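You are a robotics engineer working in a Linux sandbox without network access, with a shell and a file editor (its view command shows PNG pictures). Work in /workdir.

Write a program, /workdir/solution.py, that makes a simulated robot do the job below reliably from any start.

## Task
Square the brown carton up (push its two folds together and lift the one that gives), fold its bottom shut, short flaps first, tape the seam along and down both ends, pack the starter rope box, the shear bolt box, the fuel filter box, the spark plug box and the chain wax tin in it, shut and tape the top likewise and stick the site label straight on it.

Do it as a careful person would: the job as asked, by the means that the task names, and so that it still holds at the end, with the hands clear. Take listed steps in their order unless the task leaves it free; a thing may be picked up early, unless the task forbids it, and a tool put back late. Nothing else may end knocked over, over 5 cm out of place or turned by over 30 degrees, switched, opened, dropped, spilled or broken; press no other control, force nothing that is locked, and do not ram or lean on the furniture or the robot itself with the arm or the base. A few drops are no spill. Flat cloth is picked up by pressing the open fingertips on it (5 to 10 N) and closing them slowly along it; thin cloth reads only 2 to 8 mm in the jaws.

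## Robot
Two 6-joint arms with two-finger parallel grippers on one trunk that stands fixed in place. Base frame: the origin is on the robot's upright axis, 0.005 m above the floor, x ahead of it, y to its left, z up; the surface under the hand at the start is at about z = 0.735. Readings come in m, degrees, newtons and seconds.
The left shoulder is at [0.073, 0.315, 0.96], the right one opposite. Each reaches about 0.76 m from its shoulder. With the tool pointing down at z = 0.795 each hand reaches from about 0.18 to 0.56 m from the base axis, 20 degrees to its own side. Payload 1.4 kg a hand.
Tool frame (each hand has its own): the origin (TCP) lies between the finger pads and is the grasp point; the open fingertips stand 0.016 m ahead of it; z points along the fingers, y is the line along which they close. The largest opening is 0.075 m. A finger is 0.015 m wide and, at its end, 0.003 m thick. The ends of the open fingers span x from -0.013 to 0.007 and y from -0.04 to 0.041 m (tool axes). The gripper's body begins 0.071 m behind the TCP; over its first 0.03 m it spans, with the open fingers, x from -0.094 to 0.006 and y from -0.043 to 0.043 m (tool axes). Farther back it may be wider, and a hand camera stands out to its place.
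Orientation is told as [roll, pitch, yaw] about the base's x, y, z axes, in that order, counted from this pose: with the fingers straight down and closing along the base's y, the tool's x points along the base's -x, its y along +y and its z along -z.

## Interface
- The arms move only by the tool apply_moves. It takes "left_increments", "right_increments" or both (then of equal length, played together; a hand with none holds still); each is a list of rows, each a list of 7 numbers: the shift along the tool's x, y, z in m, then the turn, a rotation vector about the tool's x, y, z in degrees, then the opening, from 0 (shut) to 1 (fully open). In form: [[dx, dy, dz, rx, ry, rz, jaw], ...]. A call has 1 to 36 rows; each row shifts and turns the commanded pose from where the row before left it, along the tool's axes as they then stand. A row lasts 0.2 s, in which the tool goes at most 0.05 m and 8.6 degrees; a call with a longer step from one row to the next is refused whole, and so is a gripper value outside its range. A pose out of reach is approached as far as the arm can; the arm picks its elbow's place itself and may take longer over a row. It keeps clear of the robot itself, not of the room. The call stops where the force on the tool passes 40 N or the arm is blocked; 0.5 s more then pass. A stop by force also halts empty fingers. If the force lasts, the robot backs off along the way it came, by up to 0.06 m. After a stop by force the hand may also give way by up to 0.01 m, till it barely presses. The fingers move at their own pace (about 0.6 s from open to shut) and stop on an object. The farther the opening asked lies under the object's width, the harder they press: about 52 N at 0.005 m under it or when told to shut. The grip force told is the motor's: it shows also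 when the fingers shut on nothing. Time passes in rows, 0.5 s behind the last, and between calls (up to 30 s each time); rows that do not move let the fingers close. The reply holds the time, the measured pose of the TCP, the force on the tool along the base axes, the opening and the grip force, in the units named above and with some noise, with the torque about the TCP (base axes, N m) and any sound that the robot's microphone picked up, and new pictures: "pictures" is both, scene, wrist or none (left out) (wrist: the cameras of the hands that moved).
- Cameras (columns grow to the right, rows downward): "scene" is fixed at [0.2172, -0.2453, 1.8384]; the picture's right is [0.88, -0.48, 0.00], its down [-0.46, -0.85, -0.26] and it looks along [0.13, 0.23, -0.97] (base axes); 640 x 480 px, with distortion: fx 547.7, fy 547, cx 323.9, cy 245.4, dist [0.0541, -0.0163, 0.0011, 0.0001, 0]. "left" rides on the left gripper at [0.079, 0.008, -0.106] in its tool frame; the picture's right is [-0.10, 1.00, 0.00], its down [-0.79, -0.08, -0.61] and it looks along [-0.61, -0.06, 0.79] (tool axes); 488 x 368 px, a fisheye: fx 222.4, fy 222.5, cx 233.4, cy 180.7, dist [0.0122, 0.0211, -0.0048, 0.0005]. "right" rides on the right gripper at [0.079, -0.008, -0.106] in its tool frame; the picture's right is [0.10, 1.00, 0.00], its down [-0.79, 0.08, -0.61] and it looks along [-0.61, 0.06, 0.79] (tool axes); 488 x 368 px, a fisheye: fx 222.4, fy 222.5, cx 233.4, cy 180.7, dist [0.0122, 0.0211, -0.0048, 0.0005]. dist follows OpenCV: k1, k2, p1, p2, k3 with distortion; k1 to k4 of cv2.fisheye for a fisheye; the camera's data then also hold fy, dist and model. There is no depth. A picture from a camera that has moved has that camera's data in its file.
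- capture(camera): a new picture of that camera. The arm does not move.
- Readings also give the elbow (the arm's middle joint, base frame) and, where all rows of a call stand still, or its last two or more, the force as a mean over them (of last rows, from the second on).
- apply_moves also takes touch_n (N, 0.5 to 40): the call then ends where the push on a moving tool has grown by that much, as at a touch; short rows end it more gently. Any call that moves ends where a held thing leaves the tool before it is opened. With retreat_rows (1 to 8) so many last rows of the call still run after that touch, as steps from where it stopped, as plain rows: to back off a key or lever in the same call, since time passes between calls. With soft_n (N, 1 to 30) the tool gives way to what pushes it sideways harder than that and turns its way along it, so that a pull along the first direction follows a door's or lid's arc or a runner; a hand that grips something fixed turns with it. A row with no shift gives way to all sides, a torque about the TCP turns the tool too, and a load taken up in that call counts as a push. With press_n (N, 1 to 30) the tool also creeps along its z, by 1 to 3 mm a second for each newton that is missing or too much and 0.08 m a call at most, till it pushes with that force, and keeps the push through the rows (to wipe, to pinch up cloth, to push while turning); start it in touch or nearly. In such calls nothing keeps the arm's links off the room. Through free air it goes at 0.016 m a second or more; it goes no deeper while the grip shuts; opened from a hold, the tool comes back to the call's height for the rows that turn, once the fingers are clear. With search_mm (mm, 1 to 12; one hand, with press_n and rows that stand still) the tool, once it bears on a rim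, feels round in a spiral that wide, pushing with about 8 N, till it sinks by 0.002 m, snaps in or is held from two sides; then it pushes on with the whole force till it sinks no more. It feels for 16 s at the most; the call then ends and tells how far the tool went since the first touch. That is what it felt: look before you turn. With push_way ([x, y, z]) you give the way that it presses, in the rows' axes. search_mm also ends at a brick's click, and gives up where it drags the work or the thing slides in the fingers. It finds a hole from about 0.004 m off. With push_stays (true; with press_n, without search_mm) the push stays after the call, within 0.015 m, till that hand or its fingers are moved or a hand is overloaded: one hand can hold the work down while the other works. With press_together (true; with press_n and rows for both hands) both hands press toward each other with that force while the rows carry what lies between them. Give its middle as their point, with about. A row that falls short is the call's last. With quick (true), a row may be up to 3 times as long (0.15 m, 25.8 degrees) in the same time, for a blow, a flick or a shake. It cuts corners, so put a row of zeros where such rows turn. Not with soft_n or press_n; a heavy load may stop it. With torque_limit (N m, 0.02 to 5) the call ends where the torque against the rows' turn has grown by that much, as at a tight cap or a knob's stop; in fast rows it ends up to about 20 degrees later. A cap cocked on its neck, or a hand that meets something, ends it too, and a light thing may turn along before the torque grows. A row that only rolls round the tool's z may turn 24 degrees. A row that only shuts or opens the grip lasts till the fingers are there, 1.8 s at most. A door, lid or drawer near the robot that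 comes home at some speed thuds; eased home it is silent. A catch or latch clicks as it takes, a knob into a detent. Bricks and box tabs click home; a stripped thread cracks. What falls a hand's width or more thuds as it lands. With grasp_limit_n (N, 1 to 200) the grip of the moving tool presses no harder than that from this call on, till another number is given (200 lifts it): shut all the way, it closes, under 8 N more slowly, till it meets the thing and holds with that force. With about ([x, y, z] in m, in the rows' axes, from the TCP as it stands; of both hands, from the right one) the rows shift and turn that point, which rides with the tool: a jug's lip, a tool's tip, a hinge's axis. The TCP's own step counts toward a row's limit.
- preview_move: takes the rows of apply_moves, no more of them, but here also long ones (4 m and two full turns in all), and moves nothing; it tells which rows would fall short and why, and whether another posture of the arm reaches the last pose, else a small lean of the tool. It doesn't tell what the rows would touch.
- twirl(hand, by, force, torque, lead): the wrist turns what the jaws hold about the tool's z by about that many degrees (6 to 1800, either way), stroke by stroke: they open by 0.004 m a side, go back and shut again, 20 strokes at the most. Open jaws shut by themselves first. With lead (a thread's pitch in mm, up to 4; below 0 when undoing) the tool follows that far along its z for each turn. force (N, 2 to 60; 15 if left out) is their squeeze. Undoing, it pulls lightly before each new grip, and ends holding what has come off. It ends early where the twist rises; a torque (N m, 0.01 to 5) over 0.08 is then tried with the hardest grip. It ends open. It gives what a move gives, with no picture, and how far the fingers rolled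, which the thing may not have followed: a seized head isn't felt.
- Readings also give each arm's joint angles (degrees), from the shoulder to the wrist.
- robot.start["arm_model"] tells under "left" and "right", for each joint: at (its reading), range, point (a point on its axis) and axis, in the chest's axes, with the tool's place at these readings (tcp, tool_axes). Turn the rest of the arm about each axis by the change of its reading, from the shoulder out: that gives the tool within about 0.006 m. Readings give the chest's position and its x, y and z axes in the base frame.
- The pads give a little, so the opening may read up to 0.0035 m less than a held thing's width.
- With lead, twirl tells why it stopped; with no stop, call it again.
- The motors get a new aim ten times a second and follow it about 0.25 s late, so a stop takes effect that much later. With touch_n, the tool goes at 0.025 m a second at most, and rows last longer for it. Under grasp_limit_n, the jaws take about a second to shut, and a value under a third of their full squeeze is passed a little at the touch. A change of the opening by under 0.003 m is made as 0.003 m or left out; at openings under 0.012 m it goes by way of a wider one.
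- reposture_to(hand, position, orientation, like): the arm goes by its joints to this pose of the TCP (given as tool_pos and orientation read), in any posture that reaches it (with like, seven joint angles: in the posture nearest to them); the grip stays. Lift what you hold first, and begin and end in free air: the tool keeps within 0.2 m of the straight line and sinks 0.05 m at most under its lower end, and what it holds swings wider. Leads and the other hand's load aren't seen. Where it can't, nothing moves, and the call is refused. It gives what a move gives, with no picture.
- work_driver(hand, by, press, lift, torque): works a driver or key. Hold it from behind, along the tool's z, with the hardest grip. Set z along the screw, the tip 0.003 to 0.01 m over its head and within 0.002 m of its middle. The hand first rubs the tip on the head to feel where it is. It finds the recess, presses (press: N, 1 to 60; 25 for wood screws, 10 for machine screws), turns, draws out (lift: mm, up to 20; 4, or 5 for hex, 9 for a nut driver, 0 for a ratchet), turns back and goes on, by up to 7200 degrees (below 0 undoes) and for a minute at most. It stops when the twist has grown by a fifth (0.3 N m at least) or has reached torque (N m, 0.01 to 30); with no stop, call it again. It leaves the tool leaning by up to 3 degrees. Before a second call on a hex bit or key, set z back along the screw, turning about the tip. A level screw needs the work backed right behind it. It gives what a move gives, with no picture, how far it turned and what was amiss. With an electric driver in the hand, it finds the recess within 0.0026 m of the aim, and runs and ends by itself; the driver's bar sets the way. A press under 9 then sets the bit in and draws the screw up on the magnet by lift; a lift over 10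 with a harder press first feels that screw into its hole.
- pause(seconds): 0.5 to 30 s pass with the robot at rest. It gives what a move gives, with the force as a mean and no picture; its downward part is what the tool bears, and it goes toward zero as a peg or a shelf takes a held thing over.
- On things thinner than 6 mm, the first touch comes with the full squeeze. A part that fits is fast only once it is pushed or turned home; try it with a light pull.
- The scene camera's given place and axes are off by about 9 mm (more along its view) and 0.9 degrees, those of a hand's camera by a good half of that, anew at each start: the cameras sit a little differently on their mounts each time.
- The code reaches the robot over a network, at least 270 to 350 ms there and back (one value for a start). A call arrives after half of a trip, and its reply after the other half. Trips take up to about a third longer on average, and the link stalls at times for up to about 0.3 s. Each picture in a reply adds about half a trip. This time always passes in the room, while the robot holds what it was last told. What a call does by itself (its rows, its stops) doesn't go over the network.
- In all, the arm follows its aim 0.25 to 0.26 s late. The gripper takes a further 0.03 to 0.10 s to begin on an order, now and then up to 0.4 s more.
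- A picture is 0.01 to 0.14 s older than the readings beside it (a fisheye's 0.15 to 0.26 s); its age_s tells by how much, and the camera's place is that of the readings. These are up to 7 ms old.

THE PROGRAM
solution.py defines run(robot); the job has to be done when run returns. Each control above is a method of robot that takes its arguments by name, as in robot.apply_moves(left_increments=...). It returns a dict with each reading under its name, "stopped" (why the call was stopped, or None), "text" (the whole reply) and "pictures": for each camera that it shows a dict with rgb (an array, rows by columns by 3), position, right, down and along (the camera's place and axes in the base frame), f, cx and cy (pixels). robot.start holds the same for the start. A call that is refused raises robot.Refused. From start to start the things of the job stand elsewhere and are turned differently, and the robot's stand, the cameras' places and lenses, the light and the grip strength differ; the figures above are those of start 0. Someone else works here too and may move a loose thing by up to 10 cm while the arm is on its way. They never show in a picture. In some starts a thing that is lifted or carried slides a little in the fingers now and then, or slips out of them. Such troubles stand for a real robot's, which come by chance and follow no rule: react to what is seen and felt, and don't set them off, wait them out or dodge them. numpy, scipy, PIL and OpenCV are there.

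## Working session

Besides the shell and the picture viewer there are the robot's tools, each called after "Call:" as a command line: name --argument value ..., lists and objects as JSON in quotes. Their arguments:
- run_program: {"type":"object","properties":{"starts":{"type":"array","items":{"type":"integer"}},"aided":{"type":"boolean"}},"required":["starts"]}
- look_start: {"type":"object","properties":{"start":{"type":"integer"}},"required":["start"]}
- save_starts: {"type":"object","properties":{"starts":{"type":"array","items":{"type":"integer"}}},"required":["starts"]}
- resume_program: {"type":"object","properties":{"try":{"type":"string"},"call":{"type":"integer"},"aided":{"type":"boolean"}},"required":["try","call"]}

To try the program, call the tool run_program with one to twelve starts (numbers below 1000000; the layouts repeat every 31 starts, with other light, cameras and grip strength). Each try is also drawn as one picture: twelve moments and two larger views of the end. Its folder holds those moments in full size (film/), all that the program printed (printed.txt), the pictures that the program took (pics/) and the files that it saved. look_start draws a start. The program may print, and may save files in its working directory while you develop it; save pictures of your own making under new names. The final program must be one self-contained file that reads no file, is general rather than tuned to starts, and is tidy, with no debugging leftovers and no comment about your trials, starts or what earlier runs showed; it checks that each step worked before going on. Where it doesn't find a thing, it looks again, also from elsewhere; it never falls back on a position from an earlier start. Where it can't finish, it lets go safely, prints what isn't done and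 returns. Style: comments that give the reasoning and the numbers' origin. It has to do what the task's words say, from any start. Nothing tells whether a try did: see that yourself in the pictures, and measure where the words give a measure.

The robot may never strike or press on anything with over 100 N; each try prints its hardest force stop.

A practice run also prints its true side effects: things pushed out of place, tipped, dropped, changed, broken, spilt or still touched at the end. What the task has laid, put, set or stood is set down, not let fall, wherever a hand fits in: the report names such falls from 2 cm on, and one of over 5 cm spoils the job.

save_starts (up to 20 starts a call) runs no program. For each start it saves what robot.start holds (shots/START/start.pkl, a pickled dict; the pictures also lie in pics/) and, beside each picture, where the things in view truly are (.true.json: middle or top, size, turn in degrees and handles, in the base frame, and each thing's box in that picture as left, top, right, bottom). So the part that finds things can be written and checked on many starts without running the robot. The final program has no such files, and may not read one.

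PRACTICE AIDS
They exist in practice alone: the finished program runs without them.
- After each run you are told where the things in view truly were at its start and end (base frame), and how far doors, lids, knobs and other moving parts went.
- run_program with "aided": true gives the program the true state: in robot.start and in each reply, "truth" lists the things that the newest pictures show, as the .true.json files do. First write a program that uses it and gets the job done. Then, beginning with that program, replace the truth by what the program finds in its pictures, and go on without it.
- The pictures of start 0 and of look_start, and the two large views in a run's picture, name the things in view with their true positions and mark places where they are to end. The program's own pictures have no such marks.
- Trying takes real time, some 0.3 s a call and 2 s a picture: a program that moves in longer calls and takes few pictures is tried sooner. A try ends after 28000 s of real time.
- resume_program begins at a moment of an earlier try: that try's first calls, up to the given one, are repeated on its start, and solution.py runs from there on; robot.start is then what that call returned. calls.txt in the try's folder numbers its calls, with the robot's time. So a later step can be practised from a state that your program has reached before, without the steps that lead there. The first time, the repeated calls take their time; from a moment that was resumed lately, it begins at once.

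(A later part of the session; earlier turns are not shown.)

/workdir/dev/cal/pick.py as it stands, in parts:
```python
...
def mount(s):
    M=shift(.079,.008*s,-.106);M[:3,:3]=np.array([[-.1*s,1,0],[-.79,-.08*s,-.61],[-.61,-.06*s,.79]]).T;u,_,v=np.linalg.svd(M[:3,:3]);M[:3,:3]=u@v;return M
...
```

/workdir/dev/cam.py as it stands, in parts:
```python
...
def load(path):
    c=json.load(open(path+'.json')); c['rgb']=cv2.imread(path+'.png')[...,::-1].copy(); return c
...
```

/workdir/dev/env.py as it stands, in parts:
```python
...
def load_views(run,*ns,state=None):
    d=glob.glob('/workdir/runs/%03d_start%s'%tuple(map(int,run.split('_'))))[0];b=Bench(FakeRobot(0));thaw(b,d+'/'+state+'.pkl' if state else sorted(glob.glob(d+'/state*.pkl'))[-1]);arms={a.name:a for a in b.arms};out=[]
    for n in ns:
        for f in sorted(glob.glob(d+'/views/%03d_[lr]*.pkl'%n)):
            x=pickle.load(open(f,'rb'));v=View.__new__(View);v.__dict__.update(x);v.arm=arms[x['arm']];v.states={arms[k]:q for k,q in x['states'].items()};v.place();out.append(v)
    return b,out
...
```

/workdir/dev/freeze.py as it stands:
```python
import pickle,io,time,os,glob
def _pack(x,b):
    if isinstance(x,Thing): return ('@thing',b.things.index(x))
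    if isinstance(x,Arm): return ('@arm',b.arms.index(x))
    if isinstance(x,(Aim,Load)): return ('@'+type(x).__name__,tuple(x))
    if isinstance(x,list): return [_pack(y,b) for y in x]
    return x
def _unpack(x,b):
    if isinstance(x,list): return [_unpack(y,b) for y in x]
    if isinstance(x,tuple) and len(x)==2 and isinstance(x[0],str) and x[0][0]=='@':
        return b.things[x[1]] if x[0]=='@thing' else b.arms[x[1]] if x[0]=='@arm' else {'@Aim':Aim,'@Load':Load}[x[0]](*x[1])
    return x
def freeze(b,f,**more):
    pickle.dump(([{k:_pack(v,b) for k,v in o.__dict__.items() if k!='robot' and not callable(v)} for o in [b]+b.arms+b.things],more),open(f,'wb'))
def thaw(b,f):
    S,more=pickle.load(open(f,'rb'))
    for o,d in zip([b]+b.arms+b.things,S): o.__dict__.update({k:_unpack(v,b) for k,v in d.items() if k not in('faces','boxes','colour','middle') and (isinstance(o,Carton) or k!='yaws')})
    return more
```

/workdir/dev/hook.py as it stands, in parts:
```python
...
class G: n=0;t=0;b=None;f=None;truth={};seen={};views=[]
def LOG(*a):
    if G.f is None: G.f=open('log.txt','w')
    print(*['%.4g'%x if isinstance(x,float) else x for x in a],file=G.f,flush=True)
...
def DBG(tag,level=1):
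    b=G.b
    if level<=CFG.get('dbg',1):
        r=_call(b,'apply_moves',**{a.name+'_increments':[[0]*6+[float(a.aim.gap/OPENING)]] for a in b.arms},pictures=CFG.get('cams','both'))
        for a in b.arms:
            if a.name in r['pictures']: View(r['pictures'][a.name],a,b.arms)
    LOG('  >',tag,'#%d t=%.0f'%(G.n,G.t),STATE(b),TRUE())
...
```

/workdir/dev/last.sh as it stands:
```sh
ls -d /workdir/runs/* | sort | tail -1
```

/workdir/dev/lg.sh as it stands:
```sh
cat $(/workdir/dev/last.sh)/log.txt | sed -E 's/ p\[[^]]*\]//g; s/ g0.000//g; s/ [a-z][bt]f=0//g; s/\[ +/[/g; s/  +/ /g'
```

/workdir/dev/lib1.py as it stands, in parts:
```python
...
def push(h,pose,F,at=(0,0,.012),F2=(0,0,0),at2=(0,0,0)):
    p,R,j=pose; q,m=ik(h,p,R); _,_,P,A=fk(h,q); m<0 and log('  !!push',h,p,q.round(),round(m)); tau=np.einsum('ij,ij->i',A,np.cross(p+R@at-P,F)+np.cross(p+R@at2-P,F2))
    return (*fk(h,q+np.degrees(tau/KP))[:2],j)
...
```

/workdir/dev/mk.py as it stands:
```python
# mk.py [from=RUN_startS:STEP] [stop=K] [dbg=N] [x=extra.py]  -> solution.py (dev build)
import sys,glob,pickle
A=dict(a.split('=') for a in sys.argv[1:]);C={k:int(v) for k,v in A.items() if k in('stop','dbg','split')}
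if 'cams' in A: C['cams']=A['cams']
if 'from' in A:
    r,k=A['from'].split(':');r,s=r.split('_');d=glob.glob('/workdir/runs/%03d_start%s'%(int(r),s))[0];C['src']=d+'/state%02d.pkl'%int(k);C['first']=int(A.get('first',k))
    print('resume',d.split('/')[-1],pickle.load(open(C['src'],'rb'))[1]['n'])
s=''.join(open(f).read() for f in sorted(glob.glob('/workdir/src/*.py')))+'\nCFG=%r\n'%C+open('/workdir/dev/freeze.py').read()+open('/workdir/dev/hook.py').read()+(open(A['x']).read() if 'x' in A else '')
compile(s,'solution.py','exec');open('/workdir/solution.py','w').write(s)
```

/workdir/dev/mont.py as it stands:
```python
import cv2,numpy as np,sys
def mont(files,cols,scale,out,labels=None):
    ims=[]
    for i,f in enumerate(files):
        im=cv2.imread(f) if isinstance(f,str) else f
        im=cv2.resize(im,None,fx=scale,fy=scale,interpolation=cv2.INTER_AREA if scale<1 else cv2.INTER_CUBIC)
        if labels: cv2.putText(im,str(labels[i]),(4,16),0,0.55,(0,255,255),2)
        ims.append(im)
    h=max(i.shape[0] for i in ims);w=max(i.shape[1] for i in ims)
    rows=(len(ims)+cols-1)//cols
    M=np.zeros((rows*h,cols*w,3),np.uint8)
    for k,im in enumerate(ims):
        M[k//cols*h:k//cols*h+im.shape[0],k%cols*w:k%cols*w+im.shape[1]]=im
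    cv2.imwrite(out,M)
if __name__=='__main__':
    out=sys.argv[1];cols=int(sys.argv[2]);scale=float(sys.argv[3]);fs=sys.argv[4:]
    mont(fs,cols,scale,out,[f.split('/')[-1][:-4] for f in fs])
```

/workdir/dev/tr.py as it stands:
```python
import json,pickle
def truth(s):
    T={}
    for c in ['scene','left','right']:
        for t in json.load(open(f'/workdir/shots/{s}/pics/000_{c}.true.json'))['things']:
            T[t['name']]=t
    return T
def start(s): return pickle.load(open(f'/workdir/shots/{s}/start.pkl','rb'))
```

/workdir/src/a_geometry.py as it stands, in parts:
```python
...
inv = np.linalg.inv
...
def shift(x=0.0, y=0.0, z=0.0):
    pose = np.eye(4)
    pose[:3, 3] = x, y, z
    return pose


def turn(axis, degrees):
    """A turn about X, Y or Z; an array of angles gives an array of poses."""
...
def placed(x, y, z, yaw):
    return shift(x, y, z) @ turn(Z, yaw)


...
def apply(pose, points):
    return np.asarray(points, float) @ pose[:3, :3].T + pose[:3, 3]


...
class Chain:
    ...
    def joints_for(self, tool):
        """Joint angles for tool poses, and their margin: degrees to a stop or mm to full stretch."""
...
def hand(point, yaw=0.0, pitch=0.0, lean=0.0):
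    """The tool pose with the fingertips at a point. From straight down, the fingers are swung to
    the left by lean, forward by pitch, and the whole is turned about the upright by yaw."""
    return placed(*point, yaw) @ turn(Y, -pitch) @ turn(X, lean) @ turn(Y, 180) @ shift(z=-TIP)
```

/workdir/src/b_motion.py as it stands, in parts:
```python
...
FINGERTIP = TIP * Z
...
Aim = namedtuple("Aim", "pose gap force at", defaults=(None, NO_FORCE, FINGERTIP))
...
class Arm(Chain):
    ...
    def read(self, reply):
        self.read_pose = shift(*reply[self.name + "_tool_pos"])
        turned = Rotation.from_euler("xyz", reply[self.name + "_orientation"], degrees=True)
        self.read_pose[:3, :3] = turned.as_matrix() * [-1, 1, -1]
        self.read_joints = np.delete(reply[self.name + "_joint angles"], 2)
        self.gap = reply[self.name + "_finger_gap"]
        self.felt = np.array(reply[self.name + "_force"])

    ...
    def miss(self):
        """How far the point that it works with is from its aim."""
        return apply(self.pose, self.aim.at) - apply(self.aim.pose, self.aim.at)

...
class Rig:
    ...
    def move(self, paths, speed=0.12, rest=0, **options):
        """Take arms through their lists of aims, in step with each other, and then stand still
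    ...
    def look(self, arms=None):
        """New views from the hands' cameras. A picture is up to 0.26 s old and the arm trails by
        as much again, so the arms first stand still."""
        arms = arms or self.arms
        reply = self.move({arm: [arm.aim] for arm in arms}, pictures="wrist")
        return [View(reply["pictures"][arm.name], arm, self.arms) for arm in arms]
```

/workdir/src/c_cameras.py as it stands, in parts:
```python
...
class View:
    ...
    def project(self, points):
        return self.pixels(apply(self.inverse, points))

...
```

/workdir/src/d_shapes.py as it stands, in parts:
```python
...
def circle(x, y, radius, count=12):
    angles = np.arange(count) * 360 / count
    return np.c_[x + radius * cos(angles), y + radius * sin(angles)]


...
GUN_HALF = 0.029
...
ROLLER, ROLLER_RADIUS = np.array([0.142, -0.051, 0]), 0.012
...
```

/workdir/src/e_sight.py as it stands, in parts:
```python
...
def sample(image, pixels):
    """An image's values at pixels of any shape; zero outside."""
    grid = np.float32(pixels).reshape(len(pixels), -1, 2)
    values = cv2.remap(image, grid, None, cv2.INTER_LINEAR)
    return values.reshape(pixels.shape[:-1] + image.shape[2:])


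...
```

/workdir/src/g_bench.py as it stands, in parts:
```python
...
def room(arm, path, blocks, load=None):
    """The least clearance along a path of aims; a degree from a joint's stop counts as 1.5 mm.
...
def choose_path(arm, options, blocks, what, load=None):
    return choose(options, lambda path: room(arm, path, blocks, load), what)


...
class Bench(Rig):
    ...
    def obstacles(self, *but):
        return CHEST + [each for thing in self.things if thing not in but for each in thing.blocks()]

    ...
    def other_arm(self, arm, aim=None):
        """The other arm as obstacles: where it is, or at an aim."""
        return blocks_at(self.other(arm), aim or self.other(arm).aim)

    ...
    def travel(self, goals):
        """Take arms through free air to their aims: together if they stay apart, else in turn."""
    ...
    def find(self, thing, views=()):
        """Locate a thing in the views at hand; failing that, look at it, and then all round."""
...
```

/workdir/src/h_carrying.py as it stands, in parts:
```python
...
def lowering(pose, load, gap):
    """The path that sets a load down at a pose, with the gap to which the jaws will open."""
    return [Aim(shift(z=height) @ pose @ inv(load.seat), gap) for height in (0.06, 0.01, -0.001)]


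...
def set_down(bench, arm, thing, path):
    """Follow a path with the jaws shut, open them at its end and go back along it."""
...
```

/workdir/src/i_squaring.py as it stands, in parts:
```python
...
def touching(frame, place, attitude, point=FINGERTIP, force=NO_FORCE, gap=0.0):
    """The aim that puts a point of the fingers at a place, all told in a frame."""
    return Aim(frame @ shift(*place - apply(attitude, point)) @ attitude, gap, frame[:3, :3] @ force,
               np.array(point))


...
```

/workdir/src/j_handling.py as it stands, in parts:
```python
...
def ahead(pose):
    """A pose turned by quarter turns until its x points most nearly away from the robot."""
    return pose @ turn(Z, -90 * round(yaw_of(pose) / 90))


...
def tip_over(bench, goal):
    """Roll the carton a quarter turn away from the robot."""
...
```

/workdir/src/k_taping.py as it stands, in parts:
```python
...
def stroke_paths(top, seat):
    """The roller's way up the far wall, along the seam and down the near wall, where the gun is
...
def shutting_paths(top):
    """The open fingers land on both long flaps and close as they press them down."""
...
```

Call:
resume_program --try "069_start20" --call 94 --aided true

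```text
start 20: the program ran to its end; ended at 353 s after 54 calls; force stops 0; side effects: sp gun is still touched; picture: runs/071_start20/film.png
truly, at the start (base frame, m): brown carton middle [0.407, -0.016, 0.738], turned -91.0 degrees; starter rope box middle [0.445, 0.27, 0.748], turned 92.0 degrees; brown carton inside top [0.363, -0.015, 0.815], turned -91.0 degrees; shear bolt box middle [0.314, 0.344, 0.751], turned -160.0 degrees; fuel filter box middle [0.381, 0.162, 0.755], turned -12.0 degrees; spark plug box middle [0.392, 0.389, 0.749], turned 100.0 degrees; chain wax tin middle [0.289, -0.526, 0.754], turned -5.0 degrees; site label middle [0.517, 0.196, 0.811], turned -91.0 degrees; brown carton back bottom flap middle [0.315, -0.164, 0.747], turned to 0.0 degrees (shut 90.0, open 0.0); brown carton front bottom flap middle [0.319, -0.014, 0.738], turned to 0.0 degrees (shut 90.0, open 0.0); brown carton back wall middle [0.404, -0.166, 0.747], turned to 178.0 degrees (shut 90.0, open 0.0); brown carton left bottom flap middle [0.323, 0.021, 0.744], turned to 0.0 degrees (shut 90.0, open 0.0); brown carton left wall middle [0.408, 0.019, 0.744], turned to 2.0 degrees (shut 90.0, open 0.0); brown carton back top flap middle [0.493, -0.168, 0.747], turned to 0.0 degrees (shut 90.0, open 0.0); brown carton front top flap middle [0.496, -0.018, 0.738], turned to 0.0 degrees (shut 90.0, open 0.0); brown carton left top flap middle [0.493, 0.017, 0.744], turned to 0.0 degrees (shut 90.0, open 0.0)
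truly, at the end (base frame, m): brown carton middle [0.432, -0.03, 0.863], turned -177.0 degrees; starter rope box middle [0.445, 0.27, 0.748], turned 92.0 degrees; brown carton inside top [0.437, -0.107, 0.907], turned -177.0 degrees; shear bolt box middle [0.314, 0.344, 0.751], turned -160.0 degrees; fuel filter box middle [0.496, 0.388, 0.755], turned 12.0 degrees; spark plug box middle [0.392, 0.389, 0.749], turned 100.0 degrees; chain wax tin middle [0.289, -0.526, 0.754], turned -5.0 degrees; site label middle [0.517, 0.196, 0.811], turned -91.0 degrees; red tape gun middle [0.262, -0.117, 1.108], turned 5.0 degrees; brown carton front bottom flap middle [0.434, -0.068, 0.913], turned to 90.5 degrees (shut 90.0, open 0.0); brown carton left bottom flap middle [0.513, -0.103, 0.906], turned to 95.8 degrees (shut 90.0, open 0.0); brown carton back bottom flap middle [0.445, -0.145, 0.913], turned to 90.4 degrees (shut 90.0, open 0.0); brown carton right bottom flap middle [0.366, -0.109, 0.906], turned to 95.2 degrees (shut 90.0, open 0.0); brown carton left wall middle [0.551, -0.1, 0.863], turned to 92.0 degrees (shut 90.0, open 0.0); brown carton front top flap middle [0.432, -0.031, 0.774], turned to 1.1 degrees (shut 90.0, open 0.0); brown carton right wall middle [0.328, -0.113, 0.863], turned to 92.0 degrees (shut 90.0, open 0.0)
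truly, parts that move: brown carton back bottom flap turns from 90 (shut) to 0 (open) degrees: 0 at the start, 0 to 90.5 on the way, 90.4 at the end; brown carton front bottom flap turns from 90 (shut) to 0 (open) degrees: 0 at the start, 0 to 90.5 on the way, 90.5 at the end; brown carton back wall turns from 90 (shut) to 0 (open) degrees: 178 at the start, 87.9 to 178 on the way, 88 at the end; brown carton left bottom flap turns from 90 (shut) to 0 (open) degrees: 0 at the start, 0 to 95.9 on the way, 95.8 at the end; brown carton left wall turns from 90 (shut) to 0 (open) degrees: 2 at the start, 2 to 92 on the way, 92 at the end; brown carton back top flap turns from 90 (shut) to 0 (open) degrees: 0 at the start, -0.1 to 0 on the way, -0.1 at the end; brown carton front top flap turns from 90 (shut) to 0 (open) degrees: 0 at the start, 0 to 2.1 on the way, 1.1 at the end; brown carton left top flap turns from 90 (shut) to 0 (open) degrees: 0 at the start, 0 to 0 on the way, 0 at the end
```

```bash
cd /workdir; sh dev/lg.sh | tail -n +8 | sed 's/ lbf=9. rbf=9.//' | head -50
```

```text
 > shut #108 t=274 |l e[-2 -4 0] 1d F[0 0 18] g36 |r e[-1 0 -1] 0d F[-4 0 -7] g21 bbf=90 fbf=90 brown=[0.425, -0.03] -178
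 > 2/12 #110 t=278 |l e[-1 -4 1] 1d F[0 0 17] g36 |r e[-3 1 -1] 0d F[-1 0 -4] g21 bbf=90 fbf=90 brown=[0.425, -0.03] -178
 > 4/12 #112 t=282 |l e[-1 -4 1] 1d F[0 0 17] g36 |r e[3 1 -1] 0d F[3 0 -4] g21 bbf=90 fbf=90 brown=[0.425, -0.03] -178
 > 6/12 #114 t=286 |l e[-2 -5 1] 1d F[1 0 17] g36 |r e[-2 1 -4] 1d F[4 -1 -5] g21 bbf=90 fbf=90 brown=[0.425, -0.03] -178
 > 8/12 #116 t=289 |l e[-2 -5 1] 1d F[0 0 17] g36 |r e[-3 0 -2] 0d F[-4 0 -6] g21 bbf=90 fbf=90 brown=[0.425, -0.03] -178
 > 10/12 #118 t=292 |l e[-2 -5 1] 1d F[0 0 17] g36 |r e[-1 0 -3] 1d F[4 0 -2] g21 bbf=90 fbf=90 brown=[0.425, -0.03] -178
 !! #119 {'heard': 'rip'} |l e[-2 -5 1] 1d F[0 -1 18] g36 |r e[-1 0 -4] 0d F[3 -2 3] g21
 > 12/12 #120 t=295 |l e[-2 -5 1] 1d F[0 -1 16] g36 |r e[-1 0 -4] 0d F[3 -1 4] g21 bbf=90 fbf=90 brown=[0.425, -0.03] -178
 !! #121 {'heard': 'rip'} |l e[-2 -5 1] 1d F[2 -1 17] g36 |r e[11 -2 1] 2d F[5 -1 6] g21
 > start #122 t=298 |l e[-2 -5 1] 1d F[1 -1 18] g36 |r e[12 -3 1] 2d F[4 0 6] g21 bbf=90 fbf=90 brown=[0.425, -0.03] -178
 > 2/4 #124 t=302 |l e[-2 0 -1] 0d F[0 1 -2] g36 |r e[12 -3 1] 2d F[4 0 7] g21 bbf=90 fbf=90 brown=[0.425, -0.03] -178
 > 4/4 #126 t=307 |l e[-2 -2 3] 0d F[-2 1 -1] g0 |r e[11 -2 2] 2d F[4 0 6] g21 bbf=90 fbf=90 lbf=95 lw=92 rbf=95 brown=[0.425, -0.03] -178
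 !! #127 {'heard': 'rip, rip, rip, rip'} |l e[-2 -2 3] 0d F[-2 1 0] g0 |r e[3 -4 1] 1d F[1 1 5] g21
 > along #128 t=314 |l e[-2 -2 3] 0d F[-2 1 0] g0 |r e[4 -4 0] 1d F[1 -1 6] g21 bbf=90 fbf=90 lbf=95 lw=92 rbf=95 brown=[0.425, -0.03] -178
 > 2/4 #130 t=318 |l e[-1 -1 1] 0d F[-4 4 -2] g0 |r e[4 -4 0] 1d F[1 0 6] g21 bbf=90 fbf=90 brown=[0.425, -0.03] -178
 > 4/4 #132 t=321 |l e[-1 0 -1] 0d F[2 0 15] g0 |r e[4 -4 0] 1d F[1 0 6] g21 bbf=90 fbf=90 brown=[0.425, -0.03] -178
 > 2/11 #134 t=325 |l e[-1 0 -1] 0d F[2 -1 15] g0 |r e[6 2 11] 2d F[1 -1 -3] g21 bbf=90 fbf=90 brown=[0.425, -0.03] -178
 > 4/11 #136 t=329 |l e[-1 0 -1] 0d F[2 -1 15] g0 |r e[-3 0 -2] 0d F[0 0 -2] g21 bbf=90 fbf=90 brown=[0.425, -0.03] -178
 !! #137 {'heard': 'rip'} |l e[-1 -1 -1] 0d F[2 0 14] g0 |r e[-3 1 3] 0d F[-5 0 0] g21
 > 6/11 #138 t=332 |l e[-1 -1 -1] 0d F[2 -2 14] g0 |r e[-3 1 3] 0d F[-4 1 -2] g21 bbf=90 fbf=90 brown=[0.425, -0.03] -177
 !! #139 {'heard': 'snap'} |l e[6 1 -1] 2d F[2 0 12] g0 |r e[2 12 12] 3d F[-11 1 -2] g21
 > 8/11 #140 t=337 |l e[6 1 -1] 2d F[2 0 13] g0 |r e[2 12 12] 3d F[-9 1 -2] g21 bbf=90 fbf=90 ftf=2 brown=[0.433, -0.029] -177
 > 10/11 #142 t=340 |l e[6 1 -1] 2d F[0 0 14] g0 |r e[-4 5 2] 1d F[2 -2 -3] g21 bbf=90 fbf=90 brown=[0.433, -0.029] -177
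 > 11/11 #144 t=345 |l e[6 1 -1] 2d F[2 -1 13] g0 |r e[-5 1 -1] 1d F[-1 1 -5] g21 bbf=90 fbf=90 brown=[0.433, -0.029] -177
 > 2/4 #146 t=349 |l e[1 -3 2] 1d F[-1 1 -2] g0 |r e[-5 1 -1] 1d F[-1 2 -6] g21 bbf=90 fbf=90 brown=[0.432, -0.03] -177
 > 4/4 #148 t=352 |l e[-3 0 -4] 1d F[3 -2 2] g0 |r e[-5 1 -1] 1d F[-1 1 -6] g21 bbf=90 fbf=90 lbf=95 lw=92 rbf=95 brown=[0.432, -0.03] -177
== END #148 t=352
```

```bash
cd /workdir
cat >> src/k_taping.py <<'E'


def return_gun(bench):
    arm, gun = bench.right, bench.gun
    set_down(bench, arm, gun, lowering(gun.home, arm.load, 0.05))
    bench.find(gun, bench.look([arm]))
E
cat > dev/x_a.py <<'E'
def peek(b,arm,P,ways):
    for yaw,pitch,d in ways:
        aim=Aim(hand(P,yaw,pitch)@turn(Y,-20)@shift(z=-d)@turn(Y,20)@shift(*FINGERTIP-arm.mount[:3,3]),0)
        if room(arm,[aim],b.obstacles()+b.other_arm(arm))>.005: b.travel({arm:aim});b.look([arm]);LOG('peek',G.n,yaw,pitch,d);return
    LOG('no peek')
def extra(b):
    c=b.carton;c.flaps[[0,2]]=90
    b.gun.home=placed(.419,-.384,GUN_HALF,6)
    return_gun(b);b.find(c);top=ahead(c.top)
    peek(b,b.right,apply(top,[.114,0,-.02]),[(y,p,d) for y in (125,115,105) for p in (35,25,15) for d in (.22,.18)])
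    peek(b,b.left,apply(top,[-.114,0,-.02]),[(y,p,d) for y in (-40,-50,-60) for p in (35,25,15) for d in (.22,.18)])
    tip_over(b,placed(.43,-.11,0,0));tip_over(b,placed(.40,-.11,0,0))
    peek(b,b.left,apply(ahead(c.top),[-.114,0,-.06]),[(y,p,d) for y in (-40,-50,-60) for p in (35,25,15) for d in (.22,.18)])
E
python3 dev/mk.py from=71_20:9 x=dev/x_a.py
```

```text
resume 071_start20 148
```

Call:
resume_program --try "071_start20" --call 148 --aided true

```text
start 20: the program ran to its end; ended at 473 s after 40 calls; force stops 0; side effects: none; picture: runs/072_start20/film.png
truly, at the start (base frame, m): brown carton middle [0.407, -0.016, 0.738], turned -91.0 degrees; starter rope box middle [0.445, 0.27, 0.748], turned 92.0 degrees; brown carton inside top [0.363, -0.015, 0.815], turned -91.0 degrees; shear bolt box middle [0.314, 0.344, 0.751], turned -160.0 degrees; fuel filter box middle [0.381, 0.162, 0.755], turned -12.0 degrees; spark plug box middle [0.392, 0.389, 0.749], turned 100.0 degrees; chain wax tin middle [0.289, -0.526, 0.754], turned -5.0 degrees; site label middle [0.517, 0.196, 0.811], turned -91.0 degrees; brown carton back bottom flap middle [0.315, -0.164, 0.747], turned to 0.0 degrees (shut 90.0, open 0.0); brown carton front bottom flap middle [0.319, -0.014, 0.738], turned to 0.0 degrees (shut 90.0, open 0.0); brown carton back wall middle [0.404, -0.166, 0.747], turned to 178.0 degrees (shut 90.0, open 0.0); brown carton left bottom flap middle [0.323, 0.021, 0.744], turned to 0.0 degrees (shut 90.0, open 0.0); brown carton left wall middle [0.408, 0.019, 0.744], turned to 2.0 degrees (shut 90.0, open 0.0); brown carton back top flap middle [0.493, -0.168, 0.747], turned to 0.0 degrees (shut 90.0, open 0.0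); brown carton front top flap middle [0.496, -0.018, 0.738], turned to 0.0 degrees (shut 90.0, open 0.0); brown carton left top flap middle [0.493, 0.017, 0.744], turned to 0.0 degrees (shut 90.0, open 0.0)
truly, at the end (base frame, m): brown carton middle [0.394, -0.035, 0.789], turned 2.0 degrees; starter rope box middle [0.445, 0.27, 0.748], turned 92.0 degrees; brown carton inside top [0.397, -0.111, 0.744], turned 2.0 degrees; shear bolt box middle [0.314, 0.344, 0.751], turned -160.0 degrees; fuel filter box middle [0.496, 0.388, 0.755], turned 12.0 degrees; spark plug box middle [0.392, 0.389, 0.749], turned 100.0 degrees; chain wax tin middle [0.289, -0.526, 0.754], turned -5.0 degrees; site label middle [0.517, 0.196, 0.811], turned -91.0 degrees; brown carton back top flap middle [0.393, -0.188, 0.877], turned to 0.3 degrees (shut 90.0, open 0.0); brown carton left top flap middle [0.282, -0.114, 0.874], turned to 0.3 degrees (shut 90.0, open 0.0); brown carton back wall middle [0.393, -0.188, 0.789], turned to 88.0 degrees (shut 90.0, open 0.0); red tape gun middle [0.424, -0.385, 0.765], turned 5.0 degrees; brown carton left wall middle [0.282, -0.114, 0.789], turned to 92.0 degrees (shut 90.0, open 0.0); brown carton left bottom flap middle [0.32, -0.115, 0.744], turned to 92.7 degrees (shut 90.0, open 0.0); brown carton back bottom flap middle [0.392, -0.15, 0.738], turned to 90.4 degrees (shut 90.0, open 0.0); brown carton front top flap middle [0.394, -0.035, 0.877], turned to 1.0 degrees (shut 90.0, open 0.0)
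truly, parts that move: brown carton back bottom flap turns from 90 (shut) to 0 (open) degrees: 0 at the start, 0 to 90.5 on the way, 90.4 at the end; brown carton front bottom flap turns from 90 (shut) to 0 (open) degrees: 0 at the start, 0 to 90.5 on the way, 90.4 at the end; brown carton back wall turns from 90 (shut) to 0 (open) degrees: 178 at the start, 87.9 to 178 on the way, 88 at the end; brown carton left bottom flap turns from 90 (shut) to 0 (open) degrees: 0 at the start, 0 to 95.9 on the way, 92.7 at the end; brown carton left wall turns from 90 (shut) to 0 (open) degrees: 2 at the start, 2 to 92 on the way, 92 at the end; brown carton back top flap turns from 90 (shut) to 0 (open) degrees: 0 at the start, -0.1 to 0.3 on the way, 0.3 at the end; brown carton front top flap turns from 90 (shut) to 0 (open) degrees: 0 at the start, 0 to 2.1 on the way, 1 at the end; brown carton left top flap turns from 90 (shut) to 0 (open) degrees: 0 at the start, 0 to 0.3 on the way, 0.3 at the end
FAIL the carton is nowhere to be seen
```

```bash
cd /workdir; sh dev/lg.sh | sed 's/ lbf=9. rbf=9.//' | head -50
```

```text
 fit #152 tape gun [0.422 -0.383] [5] m0.77 557 d[3 1 -1] 
 fit #154 carton [0.435 -0.106] [-176 92 95 97 90 101] m0.83 1378 d[4 -2 -1] bbf=90 fbf=90 brown=[0.432, -0.03] -177
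no peek
peek 156 -40 35 0.22
 fit #159 carton [0.437 -0.111] [-173 90 97 97 92 101] m0.77 820 d[1 -5 3] bbf=90 fbf=90 brown=[0.432, -0.03] -177
 fit #163 carton [0.419 -0.117] [4 90 89 97 92 101] m0.79 1491 d[-11 -7 4] bbf=90 fbf=90 rbf=94 brown=[0.42, -0.04] 94
 fit #165 carton [0.42 -0.117] [5 92 84 97 87 101] m0.55 1039 d[1 0 1] bbf=90 fbf=90 rbf=94 brown=[0.42, -0.04] 94
 fit #169 carton NO [0.39 -0.106] [180 91 2 3 0 2] m0.54 1406 d[-10 4 0] bbf=90 fbf=90 lbf=92 lw=92 brown=[0.394, -0.035] 2
 fit #169 carton NO [0.362 -0.085] [86 87 -1 -1 1 -1] m0.32 1331 d[-38 25 -94] bbf=90 fbf=90 lbf=92 lw=92 brown=[0.394, -0.035] 2
 fit #171 carton NO [0.387 -0.111] [183 88 3 2 0 0] m0.43 1455 d[-13 -1 3] bbf=90 fbf=90 lbf=92 lw=92 brown=[0.394, -0.035] 2
 fit #171 carton NO [0.347 -0.092] [91 72 -1 -1 0 1] m0.34 1673 d[-53 18 -89] bbf=90 fbf=90 lbf=92 lw=92 brown=[0.394, -0.035] 2
 fit #187 carton NO [0.389 -0.113] [182 87 4 2 2 4] m0.42 2514 d[-11 -3 2] bbf=90 lbf=92 lw=92 brown=[0.394, -0.035] 2
 fit #187 carton NO [0.898 -0.784] [56 54 0 1 0 0] m0.29 1213 d[498 -674 -124] bbf=90 lbf=92 lw=92 brown=[0.394, -0.035] 2
 FAILED #187 the carton is nowhere to be seen
find:1204 <- tip_over:1581 <- extra:1875 <- run:1859
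 > fail #188 t=472 |l e[-1 -1 3] 0d F[1 2 -1] g0 |r e[-2 0 0] 0d F[1 -1 2] g0 bbf=90 lbf=92 lw=92 brown=[0.394, -0.035] 2
```

```bash
cd /workdir; python3 dev/vw.py 72_20 154,156,163,169 0 lr 500 1 && echo ok
```

```text
ok
```

View /workdir/v/a.png

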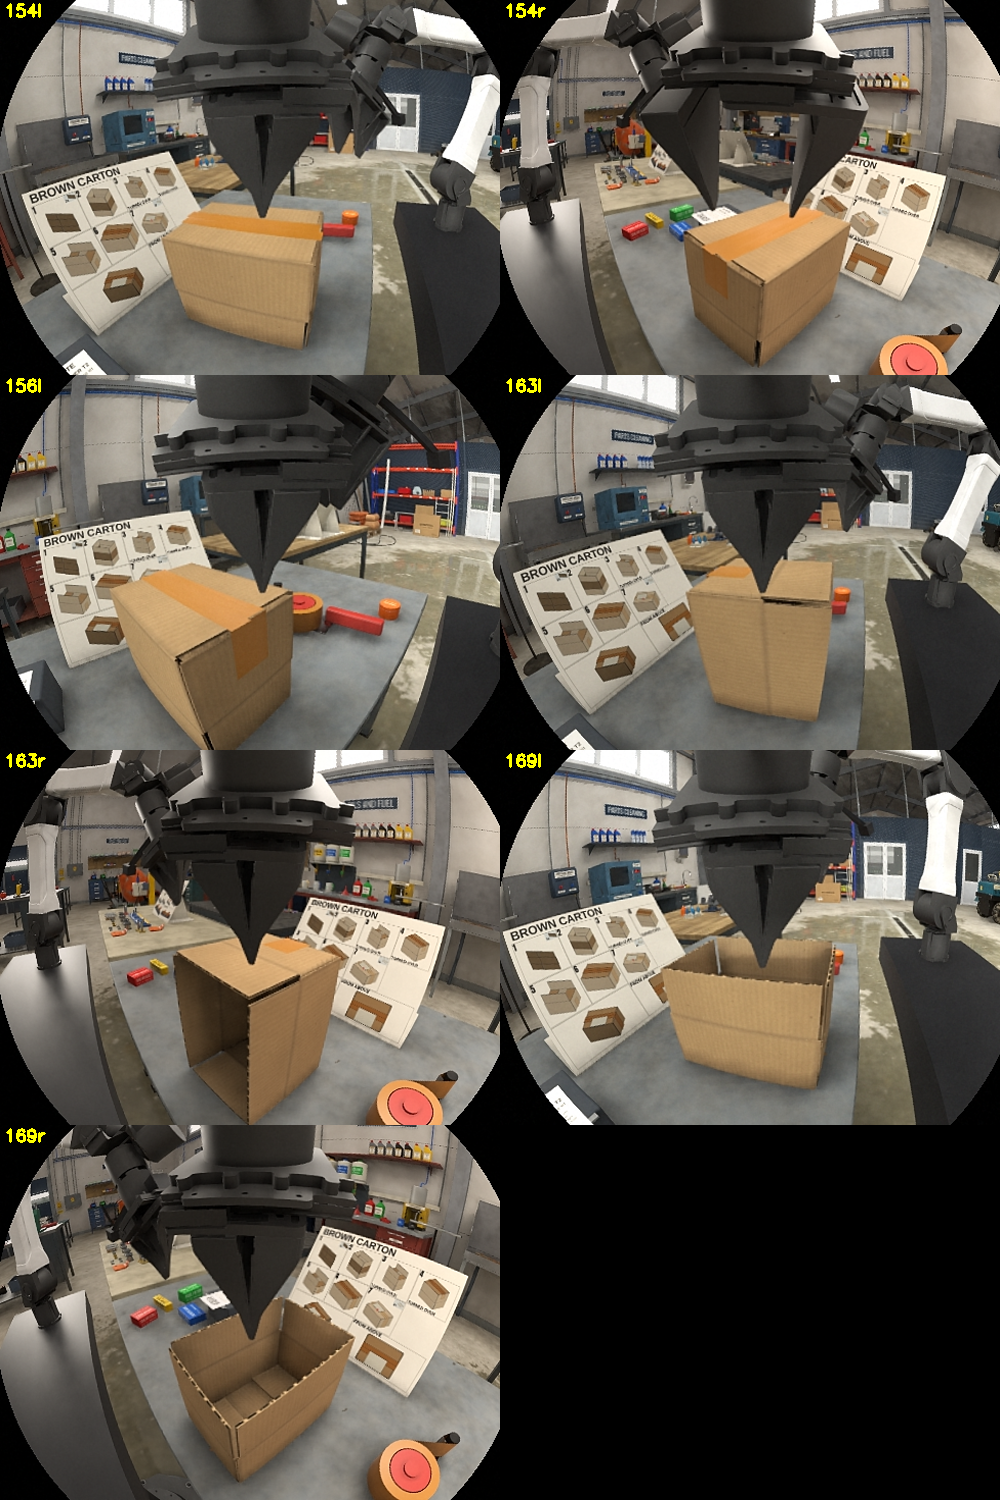

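```bash
cd /workdir; cat > /tmp/a.py <<'E'
exec(open('/workdir/dev/env.py').read())
b,V=load_views('68_20',105,107,109,state='state07')
b.gun.pose=placed(.419,-.385,GUN_HALF,5.3)
ims=[]
k=2400
for v in V:
    gx,gy=np.meshgrid(np.arange(-.05,.165,1/k),np.arange(.01,-.085,-1/k))
    im=np.ascontiguousarray(sample(v.rgb,v.project(apply(b.gun.pose,np.dstack([gx,gy,gx*0-.027]))))[...,::-1])
    for x in np.arange(-.04,.161,.02):
        for y in np.arange(-.08,.001,.01): cv2.circle(im,(int((x+.05)*k),int((.01-y)*k)),1,(255,255,0) if abs(y+.05)>.001 and abs(x-.1)>.001 else (255,0,255),-1)
    cv2.circle(im,(int((.142+.05)*k),int((.061)*k)),int(.012*k),(0,255,0),1);cv2.circle(im,(int((.089)*k),int((.0025)*k)),int(.054*k),(0,255,0),1)
    ims.append(im)
mont(ims,3,1,'/workdir/v/a.png',list('abc'))
E
python3 /tmp/a.py && echo ok
```

```text
ok
```

View /workdir/v/a.png

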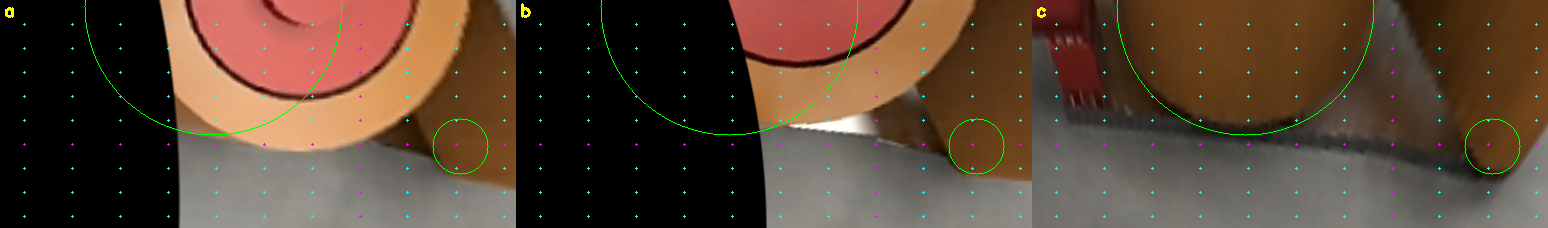

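```bash
cd /workdir; cat > dev/x_b.py <<'E'
def extra(b):
    left,right=b.arms;seat=right.load.seat
    top, blocks = ahead(b.carton.top), b.obstacles(b.carton)
    stroke = choose_path(right, stroke_paths(top, right.load.seat), blocks, "tape the seam")
    shut = choose_path(left, shutting_paths(top), blocks, "hold the flaps shut")
    b.travel({left: shut[0], right: stroke[0]})
    b.move({left: shut}, speed=0.05);DBG('shut')
    top=shift(*left.miss[:2])@top;wall=.126
    def at(x, z, slant, push=(0, 0), yaw=0.0):
            attitude = turn(Z, yaw) @ turn(X, 90) @ turn(Z, slant - 90) @ inv(seat)
            return touching(top, [x, 0, z], attitude, apply(seat, ROLLER), [push[0], 0, push[1]], None)
    def go(*P):
        b.move({right:[at(*p) for p in P]},speed=.05);DBG(P[-1]);LOG(right.joints_for(right.aim.pose)[1])
    s=-9
    go((wall+.015,0,18,(0,0),s),(wall+.012,-.048,16,(0,0),s),(wall,-.048,13,(0,0),s))
    for f in (3,6): go((wall,-.048,13,(-f,0),s))
    for z,a in ((-.038,13),(-.028,14),(-.018,16),(-.008,18)): go((wall,z,a,(-6,0),s))
    go((wall,.004,20,(0,0),s/2),(wall,.026,22))
E
python3 dev/mk.py from=69_20:8 first=9 x=dev/x_b.py dbg=0
```

```text
resume 069_start20 94
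```

Call:
resume_program --try "069_start20" --call 94 --aided true

```text
start 20: the program ran to its end; ended at 275 s after 11 calls; force stops 0; side effects: sp carton back bottom is still touched; sp carton front bottom is still touched; sp gun is still touched; picture: runs/073_start20/film.png
truly, at the start (base frame, m): brown carton middle [0.407, -0.016, 0.738], turned -91.0 degrees; starter rope box middle [0.445, 0.27, 0.748], turned 92.0 degrees; brown carton inside top [0.363, -0.015, 0.815], turned -91.0 degrees; shear bolt box middle [0.314, 0.344, 0.751], turned -160.0 degrees; fuel filter box middle [0.381, 0.162, 0.755], turned -12.0 degrees; spark plug box middle [0.392, 0.389, 0.749], turned 100.0 degrees; chain wax tin middle [0.289, -0.526, 0.754], turned -5.0 degrees; site label middle [0.517, 0.196, 0.811], turned -91.0 degrees; brown carton back bottom flap middle [0.315, -0.164, 0.747], turned to 0.0 degrees (shut 90.0, open 0.0); brown carton front bottom flap middle [0.319, -0.014, 0.738], turned to 0.0 degrees (shut 90.0, open 0.0); brown carton back wall middle [0.404, -0.166, 0.747], turned to 178.0 degrees (shut 90.0, open 0.0); brown carton left bottom flap middle [0.323, 0.021, 0.744], turned to 0.0 degrees (shut 90.0, open 0.0); brown carton left wall middle [0.408, 0.019, 0.744], turned to 2.0 degrees (shut 90.0, open 0.0); brown carton back top flap middle [0.493, -0.168, 0.747], turned to 0.0 degrees (shut 90.0, open 0.0); brown carton front top flap middle [0.496, -0.018, 0.738], turned to 0.0 degrees (shut 90.0, open 0.0); brown carton left top flap middle [0.493, 0.017, 0.744], turned to 0.0 degrees (shut 90.0, open 0.0)
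truly, at the end (base frame, m): brown carton middle [0.426, -0.028, 0.863], turned -177.0 degrees; starter rope box middle [0.445, 0.27, 0.748], turned 92.0 degrees; brown carton inside top [0.43, -0.105, 0.907], turned -177.0 degrees; shear bolt box middle [0.314, 0.344, 0.751], turned -160.0 degrees; fuel filter box middle [0.496, 0.388, 0.755], turned 12.0 degrees; spark plug box middle [0.392, 0.389, 0.749], turned 100.0 degrees; chain wax tin middle [0.289, -0.526, 0.754], turned -5.0 degrees; site label middle [0.517, 0.196, 0.811], turned -91.0 degrees; brown carton right bottom flap middle [0.357, -0.108, 0.906], turned to 95.1 degrees (shut 90.0, open 0.0); brown carton front bottom flap middle [0.428, -0.066, 0.913], turned to 90.6 degrees (shut 90.0, open 0.0); brown carton back bottom flap middle [0.434, -0.143, 0.913], turned to 90.6 degrees (shut 90.0, open 0.0); red tape gun middle [0.551, -0.094, 1.089], turned 7.0 degrees; brown carton right wall middle [0.319, -0.11, 0.863], turned to 90.9 degrees (shut 90.0, open 0.0); brown carton back wall middle [0.436, -0.181, 0.863], turned to 89.1 degrees (shut 90.0, open 0.0); brown carton left bottom flap middle [0.505, -0.102, 0.905], turned to 96.0 degrees (shut 90.0, open 0.0); brown carton right top flap middle [0.319, -0.11, 0.778], turned to -0.0 degrees (shut 90.0, open 0.0)
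truly, parts that move: brown carton back bottom flap turns from 90 (shut) to 0 (open) degrees: 0 at the start, 0 to 90.6 on the way, 90.6 at the end; brown carton front bottom flap turns from 90 (shut) to 0 (open) degrees: 0 at the start, 0 to 90.6 on the way, 90.6 at the end; brown carton back wall turns from 90 (shut) to 0 (open) degrees: 178 at the start, 89.1 to 178 on the way, 89.1 at the end; brown carton left bottom flap turns from 90 (shut) to 0 (open) degrees: 0 at the start, 0 to 96 on the way, 96 at the end; brown carton left wall turns from 90 (shut) to 0 (open) degrees: 2 at the start, 2 to 2 on the way, 2 at the end; brown carton back top flap turns from 90 (shut) to 0 (open) degrees: 0 at the start, -0.1 to 0 on the way, -0.1 at the end; brown carton front top flap turns from 90 (shut) to 0 (open) degrees: 0 at the start, 0 to 0.9 on the way, 0.9 at the end; brown carton left top flap turns from 90 (shut) to 0 (open) degrees: 0 at the start, 0 to 0 on the way, 0 at the end
```

```bash
cd /workdir; sh dev/lg.sh | sed 's/ lbf=9. rbf=9.//' | head -50
```

```text
 > shut #97 t=261 |l e[0 -3 0] 1d F[1 1 17] g41 |r e[-2 1 0] 0d F[0 0 -4] g21 bbf=90 fbf=90 brown=[0.427, -0.028] -177
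 > (0.126, -0.048, 13, (0, 0), -9) #98 t=265 |l e[0 -3 -1] 1d F[2 0 17] g34 |r e[-1 1 1] 0d F[-7 1 -6] g21 bbf=90 fbf=90 brown=[0.426, -0.028] -177
10.7
 > (0.126, -0.048, 13, (-3, 0), -9) #99 t=266 |l e[0 -3 -1] 1d F[0 -1 18] g34 |r e[-2 3 -3] 0d F[8 -1 -3] g21 bbf=90 fbf=90 brown=[0.426, -0.028] -177
10.7
 !! #100 {'heard': 'rip'} |l e[0 -3 -1] 1d F[-1 -1 17] g34 |r e[-3 3 -4] 1d F[5 0 -3] g21
 > (0.126, -0.048, 13, (-6, 0), -9) #100 t=268 |l e[0 -3 -1] 1d F[-1 -1 17] g34 |r e[-3 3 -4] 1d F[5 0 -3] g21 bbf=90 fbf=90 brown=[0.426, -0.028] -177
10.7
 > (0.126, -0.038, 13, (-6, 0), -9) #101 t=269 |l e[0 -3 -1] 1d F[1 0 18] g34 |r e[-4 3 -7] 1d F[2 0 -8] g21 bbf=90 fbf=90 brown=[0.426, -0.028] -177
10.7
 !! #102 {'heard': 'rip'} |l e[0 -3 -1] 1d F[1 0 19] g34 |r e[-4 3 -9] 1d F[8 0 -6] g21
 > (0.126, -0.028, 14, (-6, 0), -9) #102 t=270 |l e[0 -3 -1] 1d F[1 0 19] g34 |r e[-4 3 -9] 1d F[8 0 -6] g21 bbf=90 fbf=90 brown=[0.426, -0.028] -177
10.69
 > (0.126, -0.018, 16, (-6, 0), -9) #103 t=271 |l e[0 -3 -1] 1d F[0 0 18] g34 |r e[-3 2 -4] 1d F[14 -1 -2] g21 bbf=90 fbf=90 brown=[0.426, -0.028] -177
10.68
 !! #104 {'heard': 'rip'} |l e[0 -3 -1] 1d F[1 -1 18] g34 |r e[-4 2 -6] 1d F[8 0 -4] g21
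 > (0.126, -0.008, 18, (-6, 0), -9) #104 t=273 |l e[0 -3 -1] 1d F[1 -1 18] g34 |r e[-4 2 -6] 1d F[8 0 -4] g21 bbf=90 fbf=90 brown=[0.426, -0.028] -177
10.69
 > (0.126, 0.026, 22) #105 t=275 |l e[0 -3 -1] 1d F[1 0 18] g34 |r e[-4 0 -1] 0d F[-8 2 -8] g21 bbf=90 fbf=90 brown=[0.426, -0.028] -177
16.53
== END #105 t=275
```

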